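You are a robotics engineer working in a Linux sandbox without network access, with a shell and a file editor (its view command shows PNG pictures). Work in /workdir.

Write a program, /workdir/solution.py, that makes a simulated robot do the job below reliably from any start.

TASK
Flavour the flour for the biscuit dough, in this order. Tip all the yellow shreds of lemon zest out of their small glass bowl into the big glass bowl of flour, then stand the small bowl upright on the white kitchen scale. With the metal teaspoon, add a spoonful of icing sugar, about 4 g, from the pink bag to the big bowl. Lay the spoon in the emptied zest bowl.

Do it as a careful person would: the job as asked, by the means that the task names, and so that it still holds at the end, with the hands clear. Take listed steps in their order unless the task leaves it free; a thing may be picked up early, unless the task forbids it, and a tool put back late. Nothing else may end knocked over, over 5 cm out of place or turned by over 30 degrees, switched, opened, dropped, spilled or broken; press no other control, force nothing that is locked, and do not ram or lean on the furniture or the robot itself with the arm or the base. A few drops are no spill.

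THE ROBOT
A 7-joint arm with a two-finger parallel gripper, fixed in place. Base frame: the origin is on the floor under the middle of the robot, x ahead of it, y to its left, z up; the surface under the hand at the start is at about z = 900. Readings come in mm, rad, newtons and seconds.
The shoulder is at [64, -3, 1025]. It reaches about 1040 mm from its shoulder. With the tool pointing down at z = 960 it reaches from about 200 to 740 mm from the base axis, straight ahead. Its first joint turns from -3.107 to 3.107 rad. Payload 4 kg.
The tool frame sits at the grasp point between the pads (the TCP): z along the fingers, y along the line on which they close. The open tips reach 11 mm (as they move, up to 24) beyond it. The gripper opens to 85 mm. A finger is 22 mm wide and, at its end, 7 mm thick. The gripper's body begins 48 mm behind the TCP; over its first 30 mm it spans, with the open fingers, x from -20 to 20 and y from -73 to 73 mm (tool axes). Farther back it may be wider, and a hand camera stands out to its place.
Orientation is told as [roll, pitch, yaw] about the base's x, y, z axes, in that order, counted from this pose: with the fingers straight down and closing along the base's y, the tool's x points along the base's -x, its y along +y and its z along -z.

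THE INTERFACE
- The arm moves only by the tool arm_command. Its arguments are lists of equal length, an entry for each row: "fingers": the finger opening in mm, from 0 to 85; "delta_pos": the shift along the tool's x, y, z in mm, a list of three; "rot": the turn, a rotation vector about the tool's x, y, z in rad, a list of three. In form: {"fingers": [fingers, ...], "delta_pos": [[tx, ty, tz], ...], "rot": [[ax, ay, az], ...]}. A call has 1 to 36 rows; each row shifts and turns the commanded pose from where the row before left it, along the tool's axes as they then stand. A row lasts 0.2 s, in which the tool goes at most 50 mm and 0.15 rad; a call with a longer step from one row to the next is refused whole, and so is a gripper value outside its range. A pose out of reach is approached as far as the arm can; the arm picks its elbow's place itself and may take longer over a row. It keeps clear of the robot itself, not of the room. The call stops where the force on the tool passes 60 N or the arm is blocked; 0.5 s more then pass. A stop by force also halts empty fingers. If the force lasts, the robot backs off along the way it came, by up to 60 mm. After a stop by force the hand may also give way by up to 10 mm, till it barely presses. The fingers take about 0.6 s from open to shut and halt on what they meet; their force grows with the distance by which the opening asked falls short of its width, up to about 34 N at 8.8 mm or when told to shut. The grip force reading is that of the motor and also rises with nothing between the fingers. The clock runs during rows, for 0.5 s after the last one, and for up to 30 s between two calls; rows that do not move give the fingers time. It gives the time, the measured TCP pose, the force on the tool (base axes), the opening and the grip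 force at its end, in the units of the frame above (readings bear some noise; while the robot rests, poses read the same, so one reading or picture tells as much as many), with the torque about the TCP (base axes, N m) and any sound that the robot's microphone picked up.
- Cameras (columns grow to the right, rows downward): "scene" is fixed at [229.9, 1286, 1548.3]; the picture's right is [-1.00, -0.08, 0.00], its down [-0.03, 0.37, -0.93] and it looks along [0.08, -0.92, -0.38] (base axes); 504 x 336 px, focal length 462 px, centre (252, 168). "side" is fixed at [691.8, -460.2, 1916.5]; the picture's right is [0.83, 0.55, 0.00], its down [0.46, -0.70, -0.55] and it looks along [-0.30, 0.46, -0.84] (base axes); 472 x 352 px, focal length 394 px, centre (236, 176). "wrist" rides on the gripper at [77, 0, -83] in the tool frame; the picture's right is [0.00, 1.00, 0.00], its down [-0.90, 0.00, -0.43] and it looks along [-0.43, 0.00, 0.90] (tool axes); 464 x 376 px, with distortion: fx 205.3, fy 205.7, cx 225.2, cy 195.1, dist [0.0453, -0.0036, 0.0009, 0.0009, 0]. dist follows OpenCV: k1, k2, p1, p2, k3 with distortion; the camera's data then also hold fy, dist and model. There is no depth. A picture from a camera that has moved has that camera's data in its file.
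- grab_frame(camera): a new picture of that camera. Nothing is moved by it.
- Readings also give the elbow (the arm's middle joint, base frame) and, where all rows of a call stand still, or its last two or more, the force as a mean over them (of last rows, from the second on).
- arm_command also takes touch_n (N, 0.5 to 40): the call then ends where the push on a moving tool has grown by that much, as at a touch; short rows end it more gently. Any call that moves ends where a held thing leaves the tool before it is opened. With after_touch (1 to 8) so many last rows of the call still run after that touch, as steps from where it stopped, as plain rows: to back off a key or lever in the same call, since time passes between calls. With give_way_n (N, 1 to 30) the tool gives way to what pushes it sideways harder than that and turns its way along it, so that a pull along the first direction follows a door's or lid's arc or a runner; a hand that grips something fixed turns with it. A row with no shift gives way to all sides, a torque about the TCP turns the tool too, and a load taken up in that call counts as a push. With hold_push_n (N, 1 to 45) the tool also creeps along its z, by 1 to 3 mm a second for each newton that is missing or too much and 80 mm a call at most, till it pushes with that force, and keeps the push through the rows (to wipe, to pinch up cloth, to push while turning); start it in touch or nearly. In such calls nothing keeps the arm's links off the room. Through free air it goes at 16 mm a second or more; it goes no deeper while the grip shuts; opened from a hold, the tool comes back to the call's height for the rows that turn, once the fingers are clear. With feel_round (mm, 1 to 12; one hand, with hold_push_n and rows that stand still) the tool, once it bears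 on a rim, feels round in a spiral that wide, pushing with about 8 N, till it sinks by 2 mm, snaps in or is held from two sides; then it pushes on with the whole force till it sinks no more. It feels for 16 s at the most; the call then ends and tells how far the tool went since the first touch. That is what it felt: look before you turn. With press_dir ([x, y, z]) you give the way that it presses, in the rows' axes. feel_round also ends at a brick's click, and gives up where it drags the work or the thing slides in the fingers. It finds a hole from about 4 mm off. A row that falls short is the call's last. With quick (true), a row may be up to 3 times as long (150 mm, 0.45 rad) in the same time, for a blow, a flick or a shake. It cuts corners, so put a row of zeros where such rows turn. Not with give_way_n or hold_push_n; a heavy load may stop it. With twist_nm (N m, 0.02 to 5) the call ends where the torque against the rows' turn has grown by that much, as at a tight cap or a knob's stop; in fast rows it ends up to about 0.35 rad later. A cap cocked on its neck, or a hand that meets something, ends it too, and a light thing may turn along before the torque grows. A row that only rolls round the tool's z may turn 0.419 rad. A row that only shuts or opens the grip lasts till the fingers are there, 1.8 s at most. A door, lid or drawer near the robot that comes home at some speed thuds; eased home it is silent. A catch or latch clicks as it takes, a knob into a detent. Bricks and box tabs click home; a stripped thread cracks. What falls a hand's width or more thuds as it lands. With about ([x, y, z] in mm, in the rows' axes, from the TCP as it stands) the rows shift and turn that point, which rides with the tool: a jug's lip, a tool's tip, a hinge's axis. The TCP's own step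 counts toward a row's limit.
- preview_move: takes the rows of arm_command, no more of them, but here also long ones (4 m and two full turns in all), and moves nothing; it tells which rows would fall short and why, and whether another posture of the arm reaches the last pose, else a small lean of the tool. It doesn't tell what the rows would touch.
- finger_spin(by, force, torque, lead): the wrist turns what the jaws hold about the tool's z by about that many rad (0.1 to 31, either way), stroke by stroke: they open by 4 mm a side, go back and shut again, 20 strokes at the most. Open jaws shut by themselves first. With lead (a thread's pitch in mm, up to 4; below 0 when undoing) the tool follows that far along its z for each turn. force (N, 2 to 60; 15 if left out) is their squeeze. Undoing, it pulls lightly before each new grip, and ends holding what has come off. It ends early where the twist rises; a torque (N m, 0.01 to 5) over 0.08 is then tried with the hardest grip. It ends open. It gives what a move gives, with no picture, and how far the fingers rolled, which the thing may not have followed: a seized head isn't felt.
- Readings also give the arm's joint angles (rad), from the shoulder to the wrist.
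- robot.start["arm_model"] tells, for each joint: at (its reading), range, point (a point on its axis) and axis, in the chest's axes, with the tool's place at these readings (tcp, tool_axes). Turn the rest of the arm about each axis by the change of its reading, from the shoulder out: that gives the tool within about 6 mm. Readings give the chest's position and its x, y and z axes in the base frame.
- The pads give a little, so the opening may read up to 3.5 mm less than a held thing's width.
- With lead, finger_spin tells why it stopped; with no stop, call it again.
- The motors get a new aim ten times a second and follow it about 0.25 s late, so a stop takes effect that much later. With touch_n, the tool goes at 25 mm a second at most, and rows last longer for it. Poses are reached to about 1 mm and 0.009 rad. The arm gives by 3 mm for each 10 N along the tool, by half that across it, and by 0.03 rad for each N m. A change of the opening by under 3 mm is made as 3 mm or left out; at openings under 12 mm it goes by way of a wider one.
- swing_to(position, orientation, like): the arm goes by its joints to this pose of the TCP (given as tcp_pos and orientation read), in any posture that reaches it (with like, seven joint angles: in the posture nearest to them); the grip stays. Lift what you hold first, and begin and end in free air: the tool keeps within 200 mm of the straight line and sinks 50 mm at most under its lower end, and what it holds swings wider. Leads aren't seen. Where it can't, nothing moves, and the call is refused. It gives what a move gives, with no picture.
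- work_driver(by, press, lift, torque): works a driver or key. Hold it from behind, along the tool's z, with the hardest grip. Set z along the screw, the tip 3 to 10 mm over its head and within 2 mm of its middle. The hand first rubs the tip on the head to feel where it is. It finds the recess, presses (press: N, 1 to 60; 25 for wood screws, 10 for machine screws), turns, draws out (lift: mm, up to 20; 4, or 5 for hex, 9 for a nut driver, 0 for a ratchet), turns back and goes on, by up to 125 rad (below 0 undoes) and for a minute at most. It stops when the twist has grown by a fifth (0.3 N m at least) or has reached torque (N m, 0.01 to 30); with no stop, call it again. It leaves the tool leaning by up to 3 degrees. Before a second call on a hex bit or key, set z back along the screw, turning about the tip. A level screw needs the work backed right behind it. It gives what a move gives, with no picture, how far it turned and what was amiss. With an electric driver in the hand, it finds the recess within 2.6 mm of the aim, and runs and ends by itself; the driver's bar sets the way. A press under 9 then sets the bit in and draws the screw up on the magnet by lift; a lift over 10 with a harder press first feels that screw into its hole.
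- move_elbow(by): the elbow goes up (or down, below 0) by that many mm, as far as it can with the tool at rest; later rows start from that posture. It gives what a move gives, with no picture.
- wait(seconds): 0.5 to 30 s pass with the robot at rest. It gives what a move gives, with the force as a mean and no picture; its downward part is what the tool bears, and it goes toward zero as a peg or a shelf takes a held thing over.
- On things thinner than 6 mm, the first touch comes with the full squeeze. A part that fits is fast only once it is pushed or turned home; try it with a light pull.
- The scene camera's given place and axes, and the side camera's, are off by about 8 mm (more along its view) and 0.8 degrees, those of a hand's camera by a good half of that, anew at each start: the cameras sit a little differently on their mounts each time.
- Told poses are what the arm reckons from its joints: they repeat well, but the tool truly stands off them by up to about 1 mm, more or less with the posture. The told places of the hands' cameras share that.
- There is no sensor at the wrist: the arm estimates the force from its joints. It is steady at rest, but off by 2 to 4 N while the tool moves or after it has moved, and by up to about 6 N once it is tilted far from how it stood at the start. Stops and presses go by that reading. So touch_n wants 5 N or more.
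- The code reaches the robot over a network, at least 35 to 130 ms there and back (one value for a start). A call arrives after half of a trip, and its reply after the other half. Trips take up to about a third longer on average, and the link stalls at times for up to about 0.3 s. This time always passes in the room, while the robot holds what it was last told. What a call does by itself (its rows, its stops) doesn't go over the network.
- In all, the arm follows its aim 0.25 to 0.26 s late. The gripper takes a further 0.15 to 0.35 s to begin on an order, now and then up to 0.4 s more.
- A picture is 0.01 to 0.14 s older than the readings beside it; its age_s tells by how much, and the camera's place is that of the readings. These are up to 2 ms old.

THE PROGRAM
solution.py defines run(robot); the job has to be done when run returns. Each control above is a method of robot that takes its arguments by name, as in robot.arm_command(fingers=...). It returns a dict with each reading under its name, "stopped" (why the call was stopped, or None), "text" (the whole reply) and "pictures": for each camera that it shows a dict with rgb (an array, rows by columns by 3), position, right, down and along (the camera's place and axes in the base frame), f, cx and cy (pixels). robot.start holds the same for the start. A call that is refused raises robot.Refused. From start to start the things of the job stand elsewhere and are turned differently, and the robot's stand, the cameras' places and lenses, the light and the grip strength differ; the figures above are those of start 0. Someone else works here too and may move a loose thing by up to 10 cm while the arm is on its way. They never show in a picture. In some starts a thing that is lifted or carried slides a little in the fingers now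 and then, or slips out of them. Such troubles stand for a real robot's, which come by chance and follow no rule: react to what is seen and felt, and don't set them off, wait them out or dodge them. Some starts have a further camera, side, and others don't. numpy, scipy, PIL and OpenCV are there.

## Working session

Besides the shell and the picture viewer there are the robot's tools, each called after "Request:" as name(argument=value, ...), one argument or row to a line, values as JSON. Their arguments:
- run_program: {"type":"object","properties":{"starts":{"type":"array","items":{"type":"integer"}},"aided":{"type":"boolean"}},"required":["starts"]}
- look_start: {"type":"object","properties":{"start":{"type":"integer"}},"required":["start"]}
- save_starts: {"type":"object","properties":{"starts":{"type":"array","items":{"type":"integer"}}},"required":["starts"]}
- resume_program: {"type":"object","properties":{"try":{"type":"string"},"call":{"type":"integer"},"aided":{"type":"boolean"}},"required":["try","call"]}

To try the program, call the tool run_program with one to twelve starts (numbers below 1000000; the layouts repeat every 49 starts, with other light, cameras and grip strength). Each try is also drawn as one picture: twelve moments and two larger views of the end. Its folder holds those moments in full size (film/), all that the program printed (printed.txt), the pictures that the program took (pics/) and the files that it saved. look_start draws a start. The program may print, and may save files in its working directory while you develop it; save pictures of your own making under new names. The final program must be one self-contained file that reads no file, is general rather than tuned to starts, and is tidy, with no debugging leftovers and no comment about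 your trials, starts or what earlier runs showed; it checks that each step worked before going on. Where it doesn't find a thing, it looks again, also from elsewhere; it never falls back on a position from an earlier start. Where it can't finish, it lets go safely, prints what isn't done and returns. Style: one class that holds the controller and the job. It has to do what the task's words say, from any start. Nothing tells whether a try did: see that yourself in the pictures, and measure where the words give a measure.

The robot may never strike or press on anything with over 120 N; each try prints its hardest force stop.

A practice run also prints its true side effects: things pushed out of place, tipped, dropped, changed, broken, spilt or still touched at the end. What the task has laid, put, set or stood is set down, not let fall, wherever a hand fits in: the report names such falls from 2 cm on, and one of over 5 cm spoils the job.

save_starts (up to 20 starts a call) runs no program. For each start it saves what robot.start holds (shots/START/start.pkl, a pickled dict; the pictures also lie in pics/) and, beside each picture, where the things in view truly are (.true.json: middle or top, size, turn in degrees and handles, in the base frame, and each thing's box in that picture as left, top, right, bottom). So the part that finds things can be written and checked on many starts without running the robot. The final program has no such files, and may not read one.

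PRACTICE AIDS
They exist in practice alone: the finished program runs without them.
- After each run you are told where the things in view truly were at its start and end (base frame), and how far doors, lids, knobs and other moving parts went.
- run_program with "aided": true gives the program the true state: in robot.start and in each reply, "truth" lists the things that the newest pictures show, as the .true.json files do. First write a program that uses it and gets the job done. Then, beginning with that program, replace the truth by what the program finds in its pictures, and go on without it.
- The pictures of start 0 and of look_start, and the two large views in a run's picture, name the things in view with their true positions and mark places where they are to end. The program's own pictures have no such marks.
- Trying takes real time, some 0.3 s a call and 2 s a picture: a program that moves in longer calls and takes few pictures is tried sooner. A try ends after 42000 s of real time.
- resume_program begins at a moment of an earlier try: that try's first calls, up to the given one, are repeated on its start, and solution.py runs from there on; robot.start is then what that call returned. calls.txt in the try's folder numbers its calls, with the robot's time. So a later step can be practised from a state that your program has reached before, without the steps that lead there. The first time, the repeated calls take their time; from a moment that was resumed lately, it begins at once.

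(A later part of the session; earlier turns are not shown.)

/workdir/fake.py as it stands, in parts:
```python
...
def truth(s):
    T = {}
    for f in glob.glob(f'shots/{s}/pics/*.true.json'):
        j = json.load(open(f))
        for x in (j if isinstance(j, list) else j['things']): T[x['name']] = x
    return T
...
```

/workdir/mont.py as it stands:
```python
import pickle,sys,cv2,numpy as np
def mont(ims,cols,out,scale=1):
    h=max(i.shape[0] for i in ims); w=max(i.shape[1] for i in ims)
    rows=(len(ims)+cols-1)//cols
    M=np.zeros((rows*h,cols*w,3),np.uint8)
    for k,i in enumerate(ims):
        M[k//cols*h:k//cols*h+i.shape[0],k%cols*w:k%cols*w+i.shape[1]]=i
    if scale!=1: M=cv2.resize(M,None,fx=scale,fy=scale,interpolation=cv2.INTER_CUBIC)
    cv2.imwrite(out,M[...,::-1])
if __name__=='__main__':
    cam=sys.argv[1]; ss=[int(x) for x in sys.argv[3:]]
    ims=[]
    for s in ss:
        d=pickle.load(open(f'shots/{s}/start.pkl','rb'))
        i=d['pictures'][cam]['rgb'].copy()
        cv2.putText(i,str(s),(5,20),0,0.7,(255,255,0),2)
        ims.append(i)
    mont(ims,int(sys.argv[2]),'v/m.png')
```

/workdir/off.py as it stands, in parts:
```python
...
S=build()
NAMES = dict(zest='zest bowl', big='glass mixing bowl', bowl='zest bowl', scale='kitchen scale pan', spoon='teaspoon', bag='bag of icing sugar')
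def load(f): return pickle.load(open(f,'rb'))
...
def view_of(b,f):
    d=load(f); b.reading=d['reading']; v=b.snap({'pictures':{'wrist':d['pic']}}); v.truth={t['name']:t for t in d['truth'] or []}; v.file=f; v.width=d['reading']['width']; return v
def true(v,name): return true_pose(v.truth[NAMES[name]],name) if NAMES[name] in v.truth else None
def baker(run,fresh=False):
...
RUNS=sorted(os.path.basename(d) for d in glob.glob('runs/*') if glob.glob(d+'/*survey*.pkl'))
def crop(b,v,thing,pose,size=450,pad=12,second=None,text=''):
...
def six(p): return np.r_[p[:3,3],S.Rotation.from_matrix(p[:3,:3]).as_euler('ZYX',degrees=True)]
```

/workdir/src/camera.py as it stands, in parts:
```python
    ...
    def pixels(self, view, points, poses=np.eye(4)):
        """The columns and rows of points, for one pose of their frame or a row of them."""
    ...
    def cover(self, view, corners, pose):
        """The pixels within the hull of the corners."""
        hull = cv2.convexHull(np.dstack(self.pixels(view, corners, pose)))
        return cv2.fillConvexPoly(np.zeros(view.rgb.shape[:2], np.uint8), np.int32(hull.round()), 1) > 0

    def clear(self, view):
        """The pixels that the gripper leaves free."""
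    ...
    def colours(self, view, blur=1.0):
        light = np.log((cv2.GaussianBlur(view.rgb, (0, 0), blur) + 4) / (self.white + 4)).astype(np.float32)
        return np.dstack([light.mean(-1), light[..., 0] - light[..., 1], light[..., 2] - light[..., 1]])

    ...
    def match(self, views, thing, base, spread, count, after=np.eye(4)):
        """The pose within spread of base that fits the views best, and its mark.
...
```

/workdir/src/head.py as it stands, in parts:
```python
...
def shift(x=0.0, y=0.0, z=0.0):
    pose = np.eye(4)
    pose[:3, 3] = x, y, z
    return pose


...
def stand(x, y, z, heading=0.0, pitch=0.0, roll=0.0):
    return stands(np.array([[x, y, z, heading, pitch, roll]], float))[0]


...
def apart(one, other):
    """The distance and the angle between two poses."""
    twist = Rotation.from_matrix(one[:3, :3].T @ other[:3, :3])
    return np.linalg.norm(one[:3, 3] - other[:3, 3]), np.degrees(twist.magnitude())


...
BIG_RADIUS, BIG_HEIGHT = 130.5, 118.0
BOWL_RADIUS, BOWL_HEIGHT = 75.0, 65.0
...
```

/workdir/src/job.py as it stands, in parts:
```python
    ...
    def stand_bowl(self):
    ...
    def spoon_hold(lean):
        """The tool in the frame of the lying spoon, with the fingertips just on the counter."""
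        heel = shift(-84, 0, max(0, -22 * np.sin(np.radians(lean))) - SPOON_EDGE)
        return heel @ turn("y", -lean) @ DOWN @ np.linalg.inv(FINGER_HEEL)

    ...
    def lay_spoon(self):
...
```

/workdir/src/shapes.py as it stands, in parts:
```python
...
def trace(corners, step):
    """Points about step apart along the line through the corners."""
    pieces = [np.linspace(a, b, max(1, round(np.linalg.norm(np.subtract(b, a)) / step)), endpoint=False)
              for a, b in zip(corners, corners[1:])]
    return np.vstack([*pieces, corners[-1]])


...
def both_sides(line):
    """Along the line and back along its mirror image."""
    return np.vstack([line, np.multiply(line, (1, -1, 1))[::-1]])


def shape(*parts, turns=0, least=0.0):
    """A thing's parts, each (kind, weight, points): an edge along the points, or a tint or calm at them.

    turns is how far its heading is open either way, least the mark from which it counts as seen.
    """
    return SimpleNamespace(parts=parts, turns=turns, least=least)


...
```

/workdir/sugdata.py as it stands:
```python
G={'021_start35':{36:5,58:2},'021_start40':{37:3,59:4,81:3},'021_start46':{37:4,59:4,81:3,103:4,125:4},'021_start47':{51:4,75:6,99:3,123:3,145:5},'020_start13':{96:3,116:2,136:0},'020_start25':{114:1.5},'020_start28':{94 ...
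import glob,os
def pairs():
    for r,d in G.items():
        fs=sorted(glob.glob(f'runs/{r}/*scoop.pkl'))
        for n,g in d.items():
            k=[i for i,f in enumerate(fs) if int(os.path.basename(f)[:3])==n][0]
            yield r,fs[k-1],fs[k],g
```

View /workdir/v/m.png

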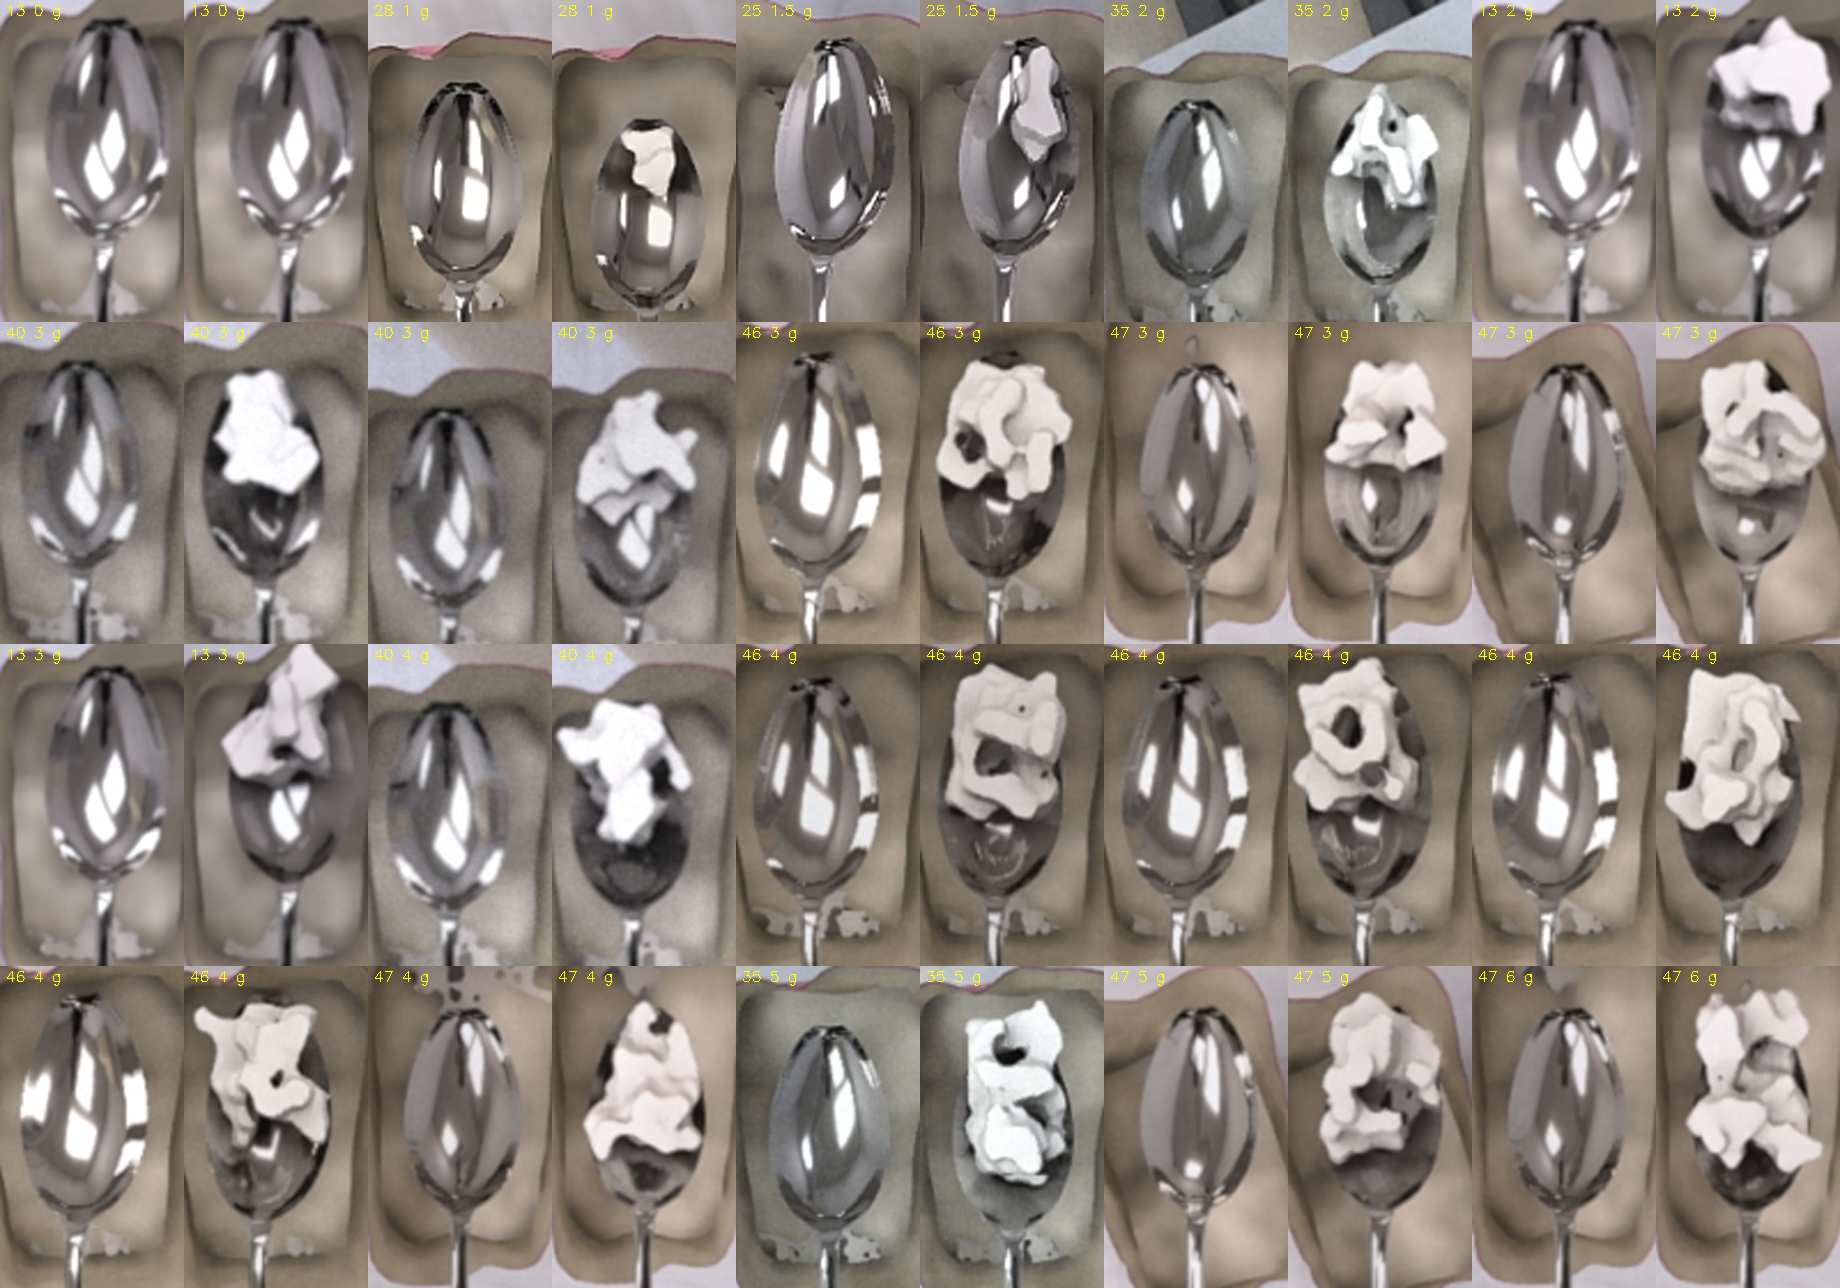

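```bash
cd /workdir && export OMP_NUM_THREADS=1 OPENBLAS_NUM_THREADS=1 && cat > t/su.py <<'E'
import sys; sys.path.insert(0,'.')
from off import *
from sugdata import pairs
np.set_printoptions(suppress=True,linewidth=200)
H=S.HOLLOW
D=S.trace([*H,H[0]],2.5)
th=S.shape(*(("edge",1,p) for p in np.array_split(D,6)),("edge",0.5,S.both_sides(S.HANDLE[:3])))
X,Y=np.meshgrid(np.arange(30,-24,-0.5),np.arange(-19,19.1,0.5),indexing='ij')
def gauge(b,v):
    base=v.tool@np.linalg.inv(b.spoon_hold(15))@S.shift(-73)
    return b.match([v],th,base,(30,2,2,2,20,0),6000,S.shift(73))
def rect(b,v,p):
    u,w=b.pixels(v,np.c_[X.ravel(),Y.ravel(),0*X.ravel()],p)
    return cv2.remap(v.rgb,u.reshape(X.shape),w.reshape(X.shape),cv2.INTER_LINEAR)
out=[];ims=[]
for r,e,l,g in sorted(pairs(),key=lambda x:x[3]):
    b=baker(r); ve,vl=view_of(b,e),view_of(b,l)
    (pe,me),(pl,ml)=gauge(b,ve),gauge(b,vl)
    ge,gl=np.linalg.inv(ve.tool)@pe,np.linalg.inv(vl.tool)@pl
    print(r,g,'%.2f %.2f'%(me,ml),six(np.linalg.inv(ge)@gl).round(1),ve.width,vl.width)
    same=abs(ve.width-vl.width)<0.25
    E,L=rect(b,ve,pe),rect(b,vl,vl.tool@ge if same else pl)
    out.append((r,g,E,L,b.white))
pickle.dump(out,open('t/su.pkl','wb'))
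E
python t/su.py
```

```text
020_start13 0 0.31 0.32 [ 0.2 -0.  -0.1 -0.6  0.   0.1] 8.3 8.3
020_start28 1 0.33 0.37 [-6.8  0.  -3.2  0.1  2.4  0. ] 7.6 7.1
020_start25 1.5 0.31 0.28 [-0.3  0.4 -0.5  0.4 -0.2 -0. ] 7.9 7.9
021_start35 2 0.34 0.38 [-0.  -0.4  4.4 -2.2 -2.2  0.2] 7.6 7.6
020_start13 2 0.32 0.36 [-6.7 -0.9 11.6 -1.2 -9.9  0.1] 8.3 8.3
021_start40 3 0.27 0.48 [-2.2  0.   6.9  0.4 -4.  -0. ] 8.1 8.1
021_start40 3 0.33 0.34 [ 0.5 -0.7  3.7 -0.6 -1.2  0. ] 7.5 7.5
021_start46 3 0.32 0.42 [-0.8  0.3  6.3  0.2 -6.7 -0. ] 8.4 8.4
021_start47 3 0.35 0.37 [ 0.6  0.   4.1 -0.5 -2.7 -0. ] 8.1 8.1
021_start47 3 0.35 0.31 [ 0.3  0.1 -0.7 -0.  -0.7 -0. ] 8.5 8.5
020_start13 3 0.30 0.31 [-5.3  0.3 -1.1  1.6 -0.1 -0.2] 8.3 8.3
021_start40 4 0.32 0.41 [ 0.3  0.2 -2.5 -0.1  3.2 -0. ] 8.1 8.1
021_start46 4 0.29 0.33 [-0.2 -0.2 -0.  -0.5 -0.6 -0. ] 8.4 8.4
021_start46 4 0.31 0.32 [ 0.3  1.1 -5.3  2.2  3.4 -0.1] 8.4 8.4
021_start46 4 0.29 0.40 [-0.1 -0.   2.1  0.8 -4.2 -0. ] 8.4 8.4
021_start46 4 0.30 0.37 [ 0.  -0.3 -2.3 -0.6  0.9  0. ] 8.4 8.4
021_start47 4 0.33 0.38 [ 0.4  0.   0.5  0.3 -1.5 -0. ] 8.1 8.1
021_start35 5 0.36 0.35 [ 0.5 -0.1  2.5  1.  -2.1 -0. ] 7.9 7.9
021_start47 5 0.35 0.33 [ 0.2 -0.1  6.7  0.  -6.1  0. ] 8.5 8.5
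021_start47 6 0.33 0.25 [  0.5  -2.1 -19.   -0.5  13.1   0. ] 8.1 8.1
```

```bash
cd /workdir && export OMP_NUM_THREADS=1 OPENBLAS_NUM_THREADS=1 && cat > t/su2.py <<'E'
import sys; sys.path.insert(0,'.')
from off import *
out=load('t/su.pkl')
X,Y=np.meshgrid(np.arange(30,-24,-0.5),np.arange(-19,19.1,0.5),indexing='ij')
H=S.HOLLOW[:9]
half=np.interp(X,H[:,0],H[:,1],0,0)
inside=np.abs(Y)<half-0.5
ims=[];R=[]
for r,g,E,L,white in out:
    e,l=(E/white).min(-1),(L/white).min(-1)
    metal=np.median(e[inside])
    glare=cv2.dilate(np.uint8(e>1.35*metal),np.ones((5,5),np.uint8))>0
    use=inside&~glare
    level=np.percentile(l[use],88)
    thr=max((level+metal)/2,1.3*metal)
    m=l>thr
    f=(m&use).sum(1)/np.maximum(use.sum(1),1)
    w=inside.sum(1)
    a1=(f*w).sum()/w.sum()
    sure=m&~(glare&(np.abs(l-e)<0.1*0))&~glare
    sure=cv2.morphologyEx(np.uint8(sure&(np.abs(Y)<half+2)),cv2.MORPH_OPEN,np.ones((4,4),np.uint8))
    pts=cv2.findNonZero(sure)
    hull=np.zeros_like(sure)
    if pts is not None: cv2.fillConvexPoly(hull,cv2.convexHull(pts),1)
    a2=(hull.astype(bool)&inside).sum()/inside.sum()
    F=np.maximum.accumulate(np.clip(cv2.blur(f[:,None],(1,5))[:,0]*1.6-0.25,0,1)[::-1])[::-1]
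    a3=(F*w).sum()/w.sum()
    R.append((g,a1,a2,a3)); print(r,g,'metal %.2f level %.2f'%(metal,level),np.round([a1,a2,a3],2))
    im=np.uint8(L).copy(); o=im.copy(); o[m&use]=(255,0,0); o[glare&inside]=(0,0,255); o[(hull>0)&~m&~glare]=(255,200,0)
    ims.append(cv2.resize(np.hstack([im,o]),None,fx=1.6,fy=1.6))
R=np.array(R)
for k in (1,2,3):
    c=np.polyfit(R[1:,k],R[1:,0],1); print(k,c.round(2),(np.polyval(c,R[1:,k])-R[1:,0]).std().round(2))
mont(ims,7,'v/m.png')
E
python t/su2.py
```

```text
020_start13 0 metal 0.73 level 0.88 [0.01 0.01 0.  ]
020_start28 1 metal 0.70 level 1.07 [0.1  0.08 0.11]
020_start25 1.5 metal 0.58 level 1.15 [0.32 0.19 0.4 ]
021_start35 2 metal 0.62 level 1.33 [0.3  0.59 0.36]
020_start13 2 metal 0.78 level 1.50 [0.27 0.36 0.31]
021_start40 3 metal 0.68 level 1.50 [0.39 0.46 0.48]
021_start40 3 metal 0.67 level 1.36 [0.35 0.43 0.37]
021_start46 3 metal 0.76 level 1.42 [0.47 0.47 0.56]
021_start47 3 metal 0.63 level 1.29 [0.37 0.42 0.41]
021_start47 3 metal 0.67 level 1.20 [0.43 0.54 0.53]
020_start13 3 metal 0.72 level 1.35 [0.32 0.43 0.42]
021_start40 4 metal 0.71 level 1.50 [0.33 0.48 0.33]
021_start46 4 metal 0.64 level 1.27 [0.35 0.49 0.54]
021_start46 4 metal 0.67 level 1.31 [0.31 0.42 0.49]
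021_start46 4 metal 0.72 level 1.44 [0.58 0.54 0.67]
021_start46 4 metal 0.72 level 1.40 [0.41 0.4  0.51]
021_start47 4 metal 0.61 level 1.30 [0.56 0.67 0.7 ]
021_start35 5 metal 0.63 level 1.41 [0.5  0.61 0.59]
021_start47 5 metal 0.68 level 1.21 [0.42 0.6  0.52]
021_start47 6 metal 0.61 level 1.27 [0.57 0.75 0.73]
1 [7.83 0.37] 0.83
2 [6.32 0.43] 0.76
3 [6.47 0.32] 0.78
```

View /workdir/v/m.png

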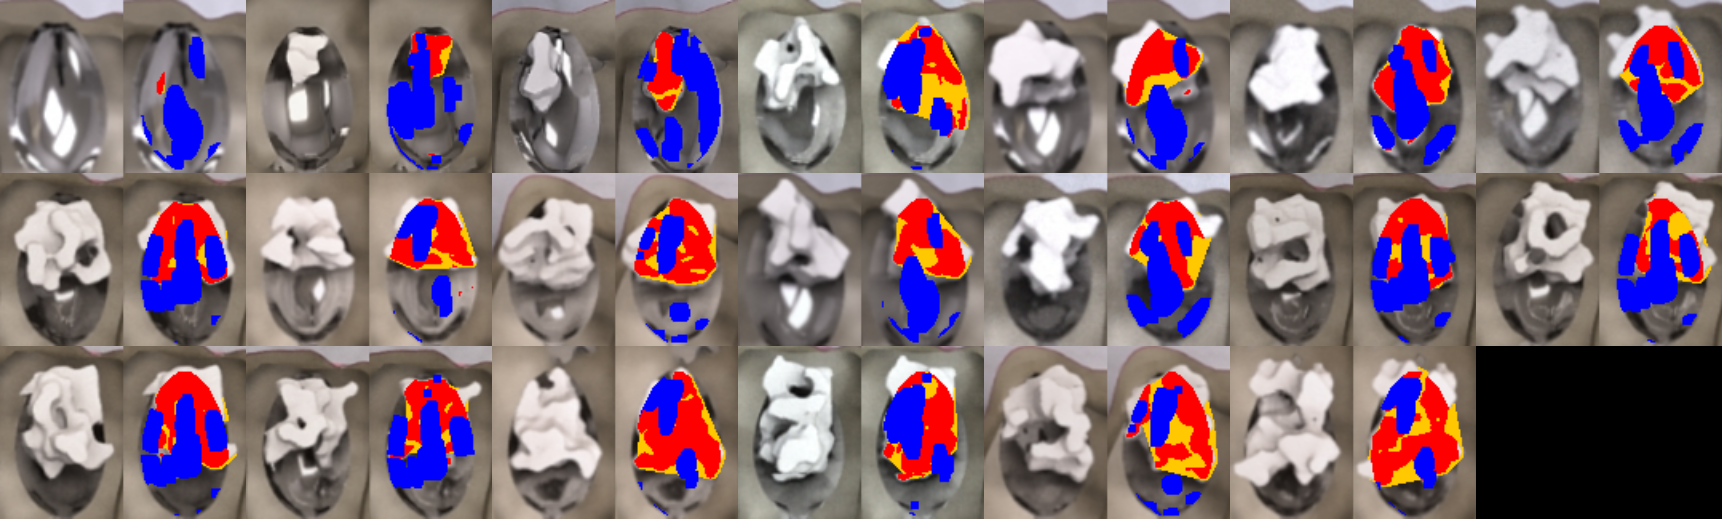

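```bash
cd /workdir && export OMP_NUM_THREADS=1 OPENBLAS_NUM_THREADS=1 && cat > src/shapes.py <<'E'
def ring(radius, height, count=36):
    angles = np.linspace(0, 2 * np.pi, count + 1)
    return np.c_[radius * np.cos(angles), radius * np.sin(angles), np.full(count + 1, height)]


def trace(corners, step):
    """Points about step apart along the line through the corners."""
    pieces = [np.linspace(a, b, max(1, round(np.linalg.norm(np.subtract(b, a)) / step)), endpoint=False)
              for a, b in zip(corners, corners[1:])]
    return np.vstack([*pieces, corners[-1]])


def oblong(middle, half_x, half_y, cut, step):
    """Points round a level rectangle with its corners cut."""
    half = [(half_x, half_y - cut, 0), (half_x - cut, half_y, 0), (cut - half_x, half_y, 0), (-half_x, half_y - cut, 0)]
    return trace([*half, *np.negative(half), half[0]], step) + middle


def both_sides(line):
    """Along the line and back along its mirror image."""
    return np.vstack([line, np.multiply(line, (1, -1, 1))[::-1]])


def edges(line, pieces, weight):
    """An outline in pieces, so that each of them has to be seen."""
    cuts = np.linspace(0, len(line) - 1, pieces + 1).round().astype(int)
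    return [("edge", weight / pieces, line[a:b + 1]) for a, b in zip(cuts, cuts[1:])]


def shape(*parts, sign=(), turns=0, least=0.0):
    """A thing's parts, each (kind, weight, points): an edge along the points, or a tint or a look at them.

    sign holds further parts that tell it from its like at a distance, turns is how far its heading is open
    either way, and least is the mark from which it counts as seen.
    """
    return SimpleNamespace(parts=parts, sign=sign, turns=turns, least=least)


EDGE = 0.07     # the slope of brightness that counts as half an edge
# Logarithms of brightness, red over green and blue over green, against the counter's: their means and spreads.
TINTS = {"blue": ((-0.7, -0.5, 0.26), (0.6, 0.2, 0.15)), "zest": ((-0.08, 0.12, -0.42), (0.25, 0.06, 0.16)),
         "grey": ((-0.15, 0.02, -0.03), (0.55, 0.08, 0.1)), "counter": ((-0.1, 0.0, 0.0), (0.3, 0.04, 0.05)),
         "paper": ((-0.2, 0.08, -0.13), (0.35, 0.05, 0.07)), "pink": ((-0.35, 0.5, 0.2), (0.5, 0.2, 0.15)),
         "white": ((0.1, 0.03, -0.04), (0.15, 0.04, 0.04))}
HOLLOW = both_sides([(-22.5, 4, 0), (-18, 9.5, 0), (-12, 13, 0), (-5, 14.2, 0), (2, 13.7, 0), (10, 11.7, 0),
                     (17, 8.2, 0), (20.5, 5, 0), (22.3, 2, 0)])
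HANDLE = trace([(-27, 2, 2), (-40, 2, 3.5), (-60, 2.5, 1), (-85, 3.8, -5), (-105, 4, -8.5), (-116.5, 3.5, -8.5)], 12)
PAD = trace([(11, 49.5, 11), (11, 42.5, 11), (-11, 42.5, 11), (-11, 42.5, -26), (11, 42.5, -26), (11, 49.5, -26),
             (11, 49.5, 11)], 3)
FINGERS = shape(("finger", 1, PAD), ("finger", 1, PAD * (1, -1, 1)))
SPOON_OUTLINE = shape(*edges(np.vstack([HOLLOW, HOLLOW[0]]), 6, 6), ("edge", 0.5, both_sides(HANDLE[:3])))
SHAPES = {
    "big": shape(("edge", 1, ring(BIG_RADIUS - 1, BIG_HEIGHT)), ("blue", 1, ring(115, BIG_HEIGHT, 16))),
    "bowl": shape(("edge", 1, ring(73, BOWL_HEIGHT - 1)), ("edge", 1, ring(65.5, 48)), ("grey", 1, ring(60, 55, 12)),
                  sign=[("zest", 1, np.vstack([ring(10, 10, 6), ring(22, 10, 12), ring(34, 12, 18)]))]),
    "scale": shape(("edge", 2, oblong((0, -18, 0), 85, 110, 9, 20)), ("edge", 0.5, oblong((0, -102, 0), 29.5, 12, 1, 15)),
                   ("white", 1, oblong((0, 0, 0), 70, 70, 30, 80)), turns=180),
    "bag": shape(*edges(oblong((0, 0, 143), 41.5, 28, 5, 8), 4, 3), ("paper", 1, oblong((0, 0, 143), 36, 22, 4, 16)),
                 ("counter", 1, ring(80, 0, 12)), sign=[("pink", 1, oblong((0, 0, 50), 44, 30, 8, 20))], turns=90),
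    "spoon": shape(*edges(HOLLOW, 2, 1), ("edge", 0.7, both_sides(HANDLE)),
                   ("metal", 0.7, HOLLOW[1:7] * 0.7), ("metal", 0.7, HOLLOW[11:17] * 0.7),
                   ("metal", 0.7, HANDLE[::2] * (1, 0, 1)), ("bare", 1, HOLLOW[1:-1] * 1.4),
                   ("bare", 0.3, np.array([(-124, 0, -8.5), (-130, 0, -8.5)])),
                   *(("bare", 0.7, (HANDLE[1::2] + (0, 8, 0)) * (1, side, 1)) for side in (-1, 1)), turns=180),
}
E
cat > t/th.py <<'E'
"""marks near the truth vs best mark away from it, per kind of view"""
import sys; sys.path.insert(0,'.')
from off import *
from multiprocessing import Pool
import collections
np.set_printoptions(suppress=True,linewidth=200)
name=sys.argv[1]; th=S.SHAPES[name]; MID=np.array([-47 if name=='spoon' else 0,0,0,1])
def one(f):
    b=baker(f.split('/')[1]); v=view_of(b,f); t=true(v,name)
    if t is None or v.truth[NAMES[name]].get('tilt',0)>20: return
    p,m=b.match([v],th,t,(10,10,0,min(10,th.turns),0,0),300)
    rate=b.rate
    b.rate=lambda v,th,P,bl: rate(v,th,P,bl)*(np.linalg.norm((P@MID-t@MID)[:,:2],axis=1)>float(os.environ.get('FAR',40)))
    pf,mf=b.match([v],th,S.shift(*t[:3,3]),(200,200,0,th.turns,0,0),60000 if th.turns else 6000)
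    k=os.path.basename(f); key=('locate' if 'locate' in k else 'recheck')+(' on scale' if name=='bowl' and t[2,3]>910 else '')+' w%d'%(round(v.width/10)*10)+(' low' if v.tool[2,3]<(960 if name=='bowl' else 935) else '')
    return key,m,mf,S.apart(p,t)[0],crop(b,v,th,p,300,second=t,text='%.2f'%m),crop(b,v,th,pf,300,text='F %.2f'%mf)
fs=[f for pat in sys.argv[2:] for f in sorted(glob.glob('runs/'+pat+'.pkl'))]
cv2.setNumThreads(1)
with Pool(2) as P: R=[r for r in P.map(one,fs) if r]
for key in sorted({r[0] for r in R}):
    G=np.array([r[1:4] for r in R if r[0]==key]); print(name,key,len(G),'true',np.percentile(G[:,0],(0,10,50)).round(2),'false',np.percentile(G[:,1],(50,90,100)).round(2),'err',np.percentile(G[:,2],(50,90,100)).round(1))
mont([r[4] for r in sorted(R,key=lambda r:r[1])[:6]]+[r[5] for r in sorted(R,key=lambda r:-r[2])[:6]],6,f'v/t_{name}.png')
E
for n in big scale bag bowl spoon; do python t/th.py $n "*/*=$n"; done
```

```text
big locate w80 1 true [0.74 0.74 0.74] false [0.23 0.23 0.23] err [1.4 1.4 1.4]
big locate w90 13 true [0.68 0.7  0.72] false [0.23 0.25 0.25] err [1.6 2.8 3.7]
big recheck w0 2 true [0.41 0.41 0.41] false [0.21 0.22 0.22] err [2.4 3.4 3.7]
big recheck w10 10 true [0.26 0.26 0.35] false [0.2  0.22 0.26] err [ 3.8  7.4 10.8]
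scale locate w90 6 true [0.51 0.52 0.54] false [0.35 0.39 0.42] err [1.2 2.1 2.4]
scale recheck w0 1 true [0.46 0.46 0.46] false [0.38 0.38 0.38] err [0. 0. 0.]
scale recheck w10 5 true [0.37 0.38 0.42] false [0.36 0.37 0.38] err [1.8 2.5 2.7]
bag locate w80 21 true [0.43 0.43 0.47] false [0.33 0.35 0.39] err [2.  2.7 4.3]
bag locate w90 55 true [0.43 0.43 0.46] false [0.33 0.35 0.41] err [1.8 4.2 4.5]
bag recheck w0 5 true [0.37 0.38 0.44] false [0.32 0.34 0.34] err [1.7 2.9 3. ]
bag recheck w10 37 true [0.32 0.34 0.39] false [0.29 0.36 0.39] err [1.6 3.5 8.1]
bowl locate on scale w80 2 true [0.53 0.54 0.57] false [0.22 0.23 0.23] err [3.3 3.7 3.8]
bowl locate on scale w90 11 true [0.52 0.55 0.58] false [0.22 0.23 0.26] err [2.  2.9 3. ]
bowl locate w90 6 true [0.64 0.64 0.67] false [0.24 0.26 0.27] err [2.7 3.5 3.5]
bowl recheck on scale w0 1 true [0.56 0.56 0.56] false [0.26 0.26 0.26] err [2.2 2.2 2.2]
bowl recheck on scale w10 4 true [0.46 0.46 0.5 ] false [0.24 0.24 0.24] err [1.9 2.3 2.3]
bowl recheck w40 6 true [0.43 0.43 0.45] false [0.19 0.25 0.29] err [1.8 2.6 3.3]
bowl recheck w40 low 6 true [0.25 0.27 0.28] false [0.21 0.28 0.3 ] err [5.4 7.7 9.2]
spoon locate w80 16 true [0.03 0.07 0.11] false [0.26 0.45 0.49] err [ 9.8 12.2 14.1]
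spoon locate w90 31 true [0.44 0.5  0.59] false [0.43 0.5  0.51] err [ 2.3  7.3 10. ]
spoon recheck w20 35 true [0.4  0.46 0.57] false [0.37 0.43 0.49] err [ 2.1  7.9 12.4]
spoon recheck w20 low 20 true [0.32 0.43 0.52] false [0.35 0.36 0.36] err [1.3 3.4 7.1]
```

View /workdir/v/t_spoon.png

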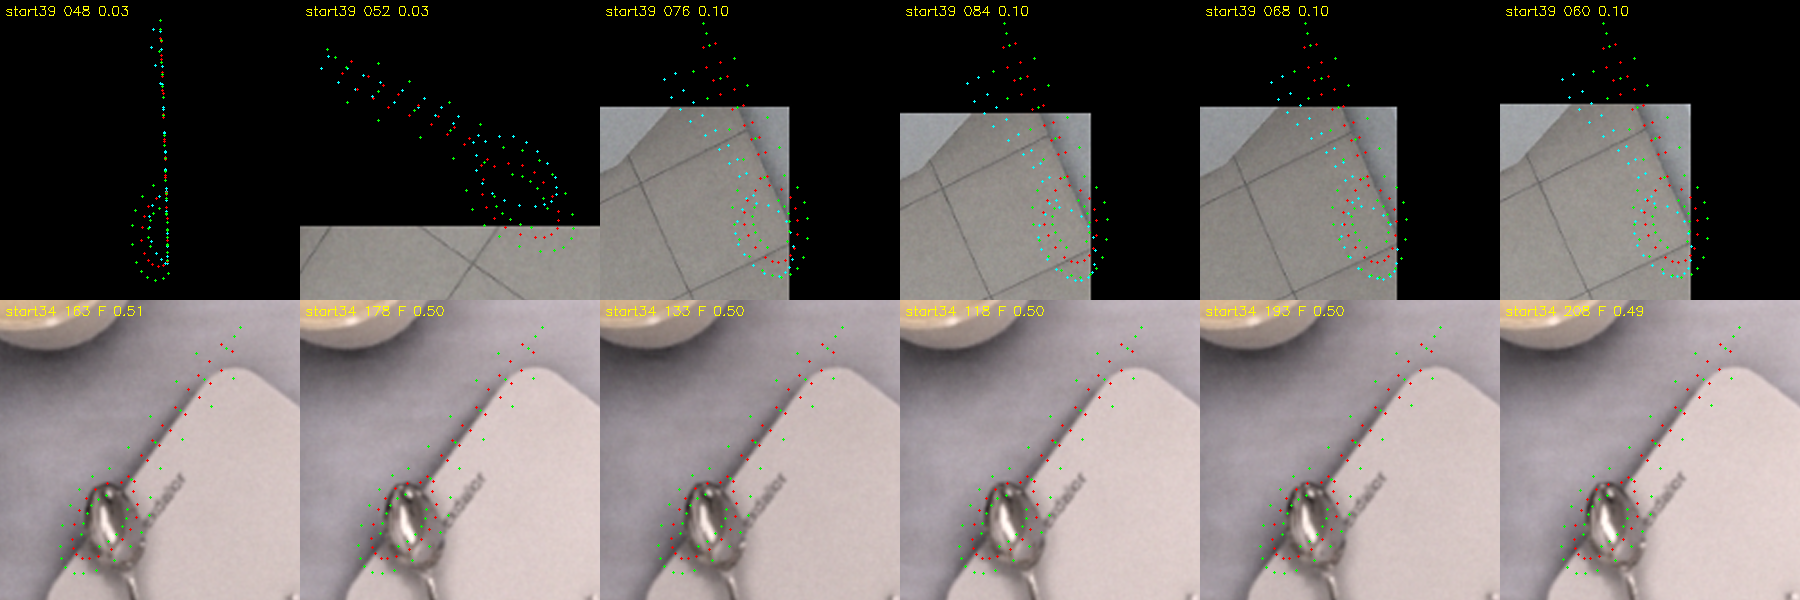

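View /workdir/v/t_scale.png

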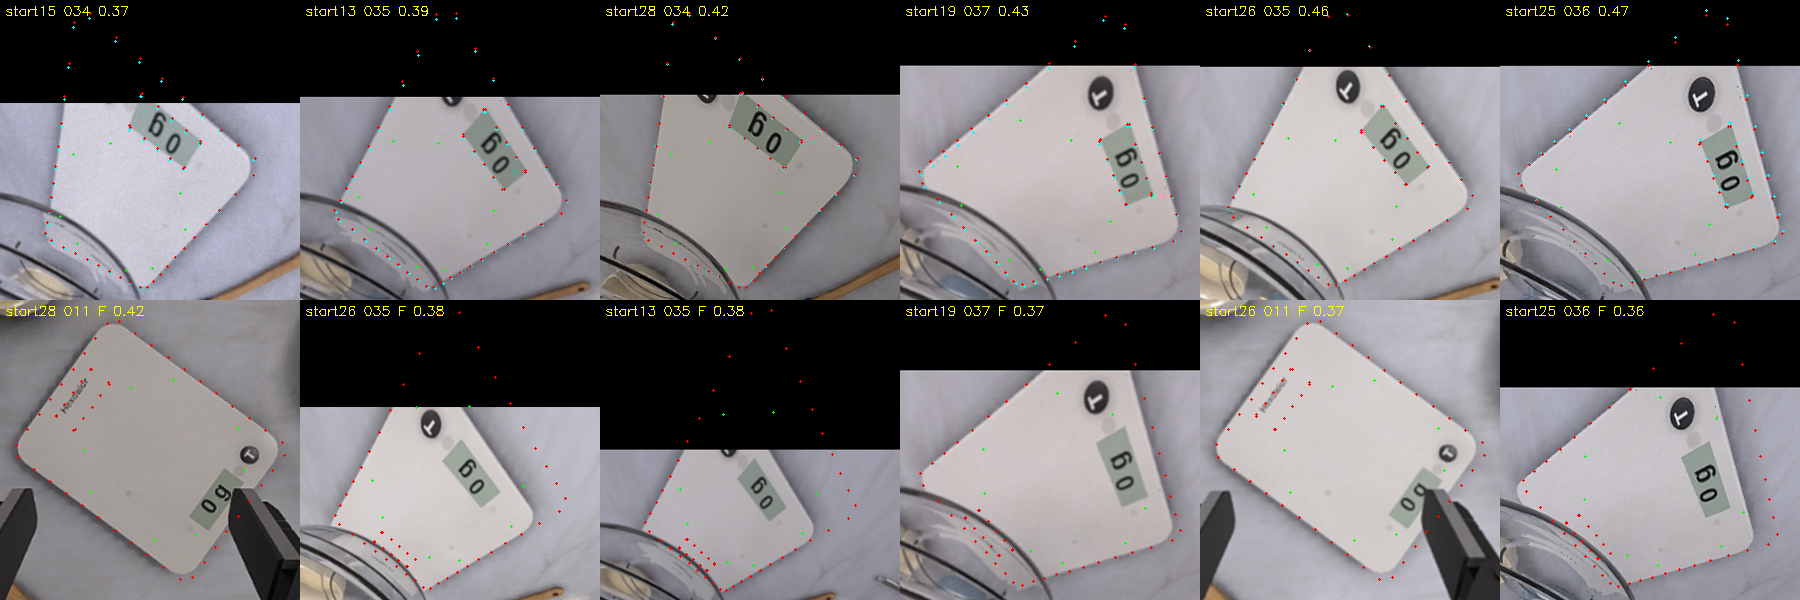

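```bash
cd /workdir && export OMP_NUM_THREADS=1 OPENBLAS_NUM_THREADS=1 && cut -c1-220 runs/021_start39/printed.txt | head -12; sed -E 's/q \[[^]]*\]//; s/like \[[^]]*\]//' runs/021_start39/log.txt | sed -n 24,36p | cut -c1-170; echo; cut -c1-220 runs/021_start34/printed.txt | head -14; python - <<'E'
from off import *
T=[]
for r in RUNS:
    if not r.startswith(('018','019','02')): continue
    b=baker(r)
    for v in b.views[1:]:
        t=true(v,'scale')
        if t is None: continue
        P=S.oblong((0,-102,0),24,6,2,6); u,w=b.pixels(v,P,t)
        if u.min()<0 or w.min()<0 or u.max()>460 or w.max()>370 or not b.clear(v)[w.astype(int),u.astype(int)].all(): continue
        T.append(np.median(b.colours(v)[w.round().astype(int),u.round().astype(int)],0))
print(len(T),np.percentile(T,(0,10,50,90,100),axis=0).round(2))
E
```

```text
MOVED spoon 31.44848044441304 {'name': 'teaspoon', 'centre': [485.0, 380.0, 907.0], 'size': [140.0, 29.0, 14.0], 'yaw': -74.0, 'tilt': 1, 'foot_top_z': [900.0, 914.0], 'handles': [[480.0, 399.0, 907.0]]}
spoon has moved
spoon tilt 13
SLID [ 0.4  0.  -7.2] 18.7783338582092 w 8.0
EXTRA dip 81.0
the held thing left the tool; the commanded pose is now the measured one
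spoon tilt 18
the arm has no way to do that
spoon tilt 18
the arm has no way to do that
spoon tilt 18
the arm has no way to do that
33 arm_c t61 [479. 435. 940.] F [2.8, -0.2, 1.6] w 23.4     take_spoon/move
34 arm_c t64 [479. 434. 926.] F [0.4, -1.1, 1.4] w 23.4   stopped in row 13: the force on the tool changed by as much   take_spoon/move
35 arm_c t65 [479. 434. 926.] F [0.5, -1.0, 0.9] w 23.4     take_spoon/move
37 arm_c t67 [479. 434. 926.] F [1.3, -0.5, 2.0] w 8.0     take_spoon/fingers/move
38 arm_c t69 [479. 435. 961.] F [2.3, -0.1, 0.6] w 8.0     take_spoon/move
40 arm_c t72 [ 478.  435. 1200.] F [-0.4, -0.4, -0.3] w 8.0     extra/scoop/begin/rise/move
41 swing t79 [ 511.  -33. 1201.] F [1.8, 0.2, 0.6] w 8.0     extra/scoop/begin/swing
42 swing t86 [ 334. -435. 1200.] F [0.7, -0.3, -1.1] w 0.0   the held thing left the tool; the commanded pose is now the   extra/scoop/begin/swing
43 arm_c t88 [ 334. -435. 1200.] F [0.4, -0.3, -0.7] w 85.0     locate/fingers/move
44 swing t92 [ 301. -386. 1142.] F [1.1, -1.6, 0.4] w 85.0     locate/look_from/begin/swing
46 swing t93 [ 300. -440. 1119.] F [1.4, 0.3, 0.7] w 85.0     take_spoon/locate/look_from/begin/swing
47 arm_c t94 [ 300. -439. 1062.] F [0.4, -0.4, 3.8] w 85.0     take_spoon/locate/look_from/begin/move
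49 arm_c t95 [ 300. -439. 1121.] F [-0.5, -2.6, 2.0] w 85.0     take_spoon/locate/look_from/begin/rise/move

MOVED spoon 9.219544457292887 {'name': 'teaspoon', 'centre': [382.0, 402.0, 907.0], 'size': [140.0, 29.0, 14.0], 'yaw': 40.0, 'tilt': 8, 'foot_top_z': [898.0, 917.0], 'handles': [[367.0, 390.0, 907.0]]}
MOVED spoon 71.61355654967916 {'name': 'teaspoon', 'centre': [398.0, 330.0, 907.0], 'size': [140.0, 29.0, 14.0], 'yaw': 43.0, 'tilt': 18, 'foot_top_z': [896.0, 919.0], 'handles': [[384.0, 317.0, 907.0]]}
spoon has moved
spoon tilt 18
EXTRA dip 77.0
EXTRA dip 74.0
SLID [ 0.3  3.7 -4.8] 87.91094051242183 w 2.4
EXTRA dip 69.0
SLID [ 0.4  0.3 -4.9] 88.96666912094096 w 2.4
the held thing left the tool; the commanded pose is now the measured one
spoon tilt 18
the fingers did not get down beside the spoon
spoon tilt 18
the fingers did not get down beside the spoon
24 [[-0.18 -0.08 -0.1 ]
 [-0.17 -0.07 -0.1 ]
 [-0.12 -0.07 -0.1 ]
 [-0.06 -0.06 -0.09]
 [-0.05 -0.06 -0.09]]
```

```bash
cd /workdir && export OMP_NUM_THREADS=1 OPENBLAS_NUM_THREADS=1 && python - <<'E'
s=open('src/shapes.py').read()
s=s.replace('''"white": ((0.1, 0.03, -0.04), (0.15, 0.04, 0.04))}''','''"white": ((0.1, 0.03, -0.04), (0.15, 0.04, 0.04)), "green": ((-0.2, -0.09, -0.12), (0.3, 0.04, 0.05))}''')
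s=s.replace('''("white", 1, oblong((0, 0, 0), 70, 70, 30, 80)), turns=180),''','''("white", 1, oblong((0, 0, 0), 70, 70, 30, 80)), ("green", 0.5, oblong((0, -102, 0), 24, 7, 2, 12)), turns=180),''')
open('src/shapes.py','w').write(s)
E
python t/th.py scale "*/*=scale"; python t/gl.py scale | head -3; python - <<'E'
from off import *
fs=sorted(glob.glob('runs/*/*stand_bowl.locate*bowl.pkl'))+sorted(glob.glob('runs/*/*lay_spoon.locate*bowl.pkl'))
ims=[]
for f in fs:
    b=baker(f.split('/')[1]); v=view_of(b,f); t=true(v,'bowl')
    ims.append(crop(b,v,S.shape(('x',1,S.ring(73,64,4))),t,300,pad=2))
    p,m=b.match([v],S.SHAPES['scale'],true(v,'scale'),(10,10,0,10,0,0),300); print('%.2f'%m,end=' ')
mont(ims,6,'v/m.png')
E
```

```text
scale locate w90 6 true [0.53 0.53 0.55] false [0.26 0.29 0.3 ] err [1.2 2.2 2.5]
scale recheck w0 1 true [0.49 0.49 0.49] false [0.28 0.28 0.28] err [0.2 0.2 0.2]
scale recheck w10 5 true [0.4  0.41 0.45] false [0.27 0.28 0.28] err [1.8 2.5 2.6]
scale true [0.59 0.6  0.61 0.64] false [0.22 0.26 0.27 0.28] 65s
  err [2.  3.5 4.5]
T 10 [0.54 0.42 0.77 0.59]
0.35 0.37 0.39 0.40 0.49 0.36 0.35 0.26 0.34 0.37 0.32 0.34 0.31 
```

View /workdir/v/m.png

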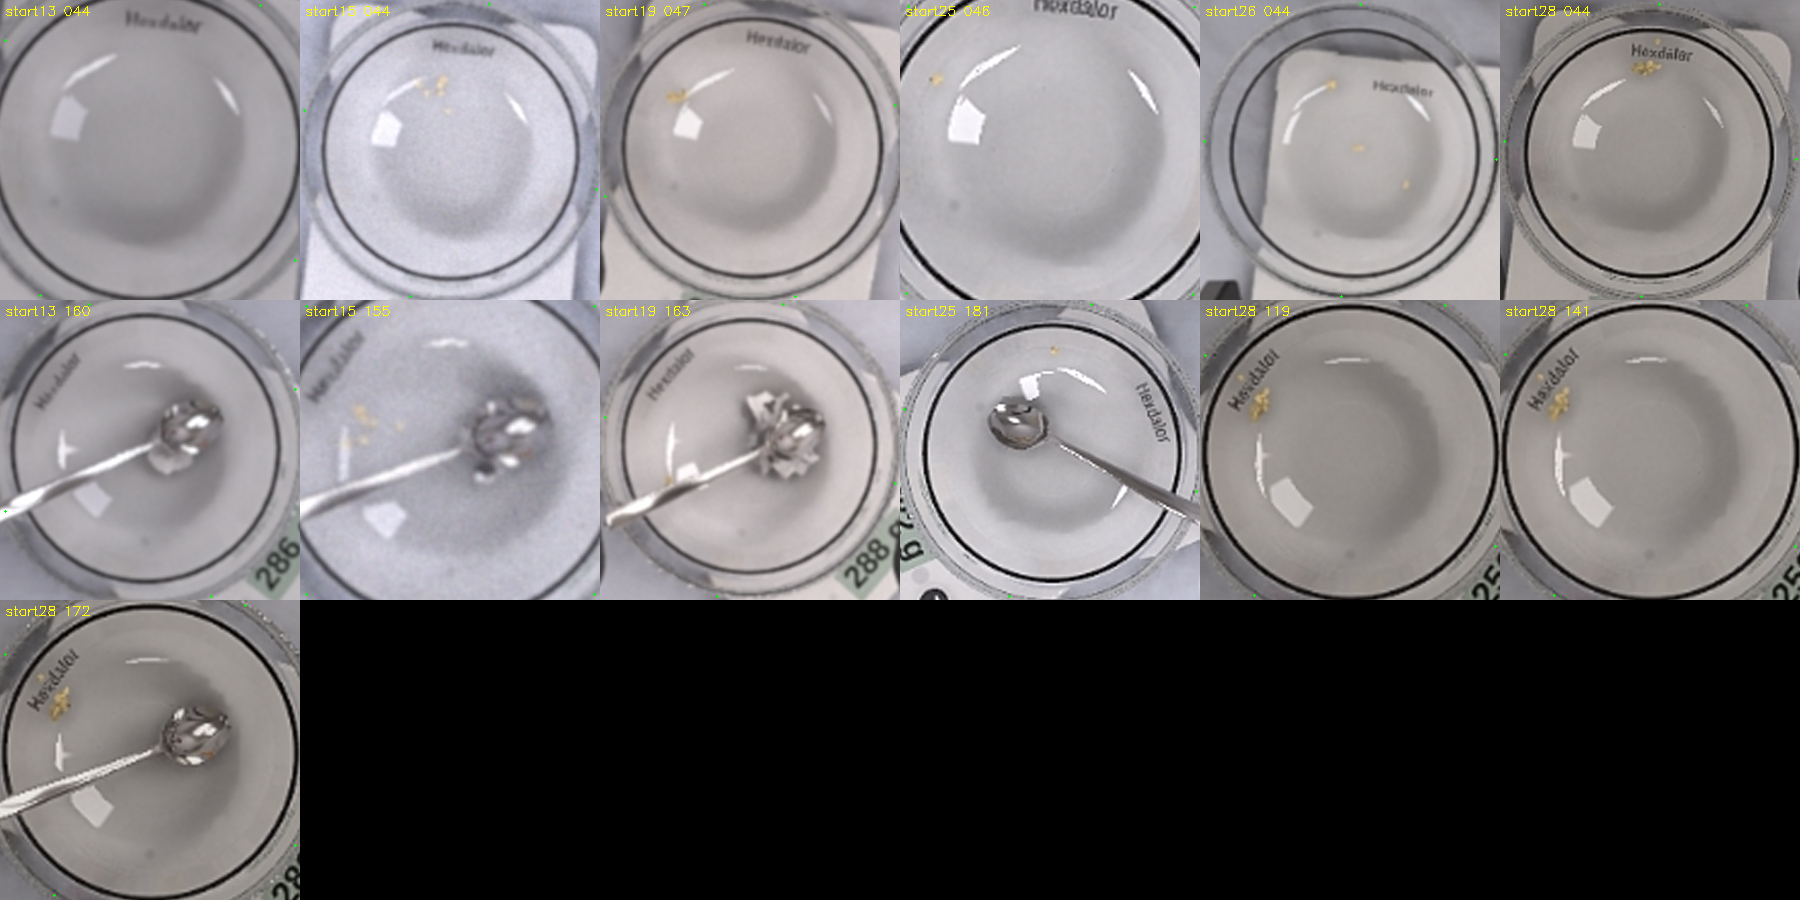

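```bash
cd /workdir && export OMP_NUM_THREADS=1 OPENBLAS_NUM_THREADS=1 && python - <<'E'
from off import *
fs=sorted(glob.glob('runs/*/*stand_bowl.locate*bowl.pkl'))+sorted(glob.glob('runs/*/*lay_spoon.locate*bowl.pkl'))
ims=[]
H=S.HOLLOW
th=S.shape(*S.edges(np.vstack([H,H[0]]),4,2),("edge",1,S.HANDLE),("edge",1,S.HANDLE*(1,-1,1)))
for f in fs:
    b=baker(f.split('/')[1]); v=view_of(b,f); t=true(v,'bowl'); sc=true(v,'scale')
    m=b.cover(v,np.vstack([S.ring(70,60),S.ring(35,0)]),t)&b.cover(v,S.oblong((0,-18,0),83,108,9,50),sc)&b.clear(v)
    c=b.colours(v,0.8); y=(c[...,1]-c[...,2])[m]; y-=np.median(y)
    p,mk=b.match([v],th,t,(15,15,8,180,10,0),20000,S.stand(23,0,24,0,33))
    print(f[5:20],'yellow max %.2f'%y.max(),[(y>k).sum() for k in (0.1,0.15,0.2)],'spoon %.2f'%mk,six(np.linalg.inv(t)@p).round(0))
    if mk>0.3: ims.append(crop(b,v,th,p,300))
mont(ims,6,'v/m.png')
E
```

```text
020_start13/044 yellow max 0.03 [np.int64(0), np.int64(0), np.int64(0)] spoon 0.06 [ -13.  -40.   12. -109.   43.    0.]
020_start15/044 yellow max 0.23 [np.int64(41), np.int64(16), np.int64(6)] spoon 0.06 [ -24.  -28.   22. -133.   43.    0.]
020_start19/047 yellow max 0.33 [np.int64(54), np.int64(39), np.int64(28)] spoon 0.06 [ 13. -38.  14. -69.  43.  -0.]
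020_start25/046 yellow max 0.26 [np.int64(19), np.int64(10), np.int64(7)] spoon 0.06 [ -3. -38.  14. -95.  43.   0.]
020_start26/044 yellow max 0.25 [np.int64(49), np.int64(19), np.int64(9)] spoon 0.06 [-18. -42.  24. -96.  43.   0.]
020_start28/044 yellow max 0.43 [np.int64(109), np.int64(80), np.int64(64)] spoon 0.06 [-27.  27.  12. 133.  43.   0.]
020_start13/160 yellow max 0.16 [np.int64(10), np.int64(2), np.int64(0)] spoon 0.35 [-4. 29. 30. 93. 32.  0.]
020_start15/155 yellow max 0.21 [np.int64(50), np.int64(12), np.int64(3)] spoon 0.25 [16. 23. 23. 63. 23.  0.]
020_start19/163 yellow max 0.20 [np.int64(14), np.int64(5), np.int64(0)] spoon 0.31 [-14.  21.  12. 129.  42.   0.]
020_start25/181 yellow max 0.25 [np.int64(71), np.int64(24), np.int64(4)] spoon 0.44 [ 24. -10.  28. -11.  26.  -0.]
020_start28/119 yellow max 0.46 [np.int64(112), np.int64(81), np.int64(69)] spoon 0.07 [ -42.   12.   12. -175.   43.    0.]
020_start28/141 yellow max 0.41 [np.int64(110), np.int64(83), np.int64(63)] spoon 0.07 [-41.  11.  12. 170.  43.   0.]
020_start28/172 yellow max 0.45 [np.int64(139), np.int64(103), np.int64(72)] spoon 0.37 [ 22. -16.  24. -35.  27.   0.]
```

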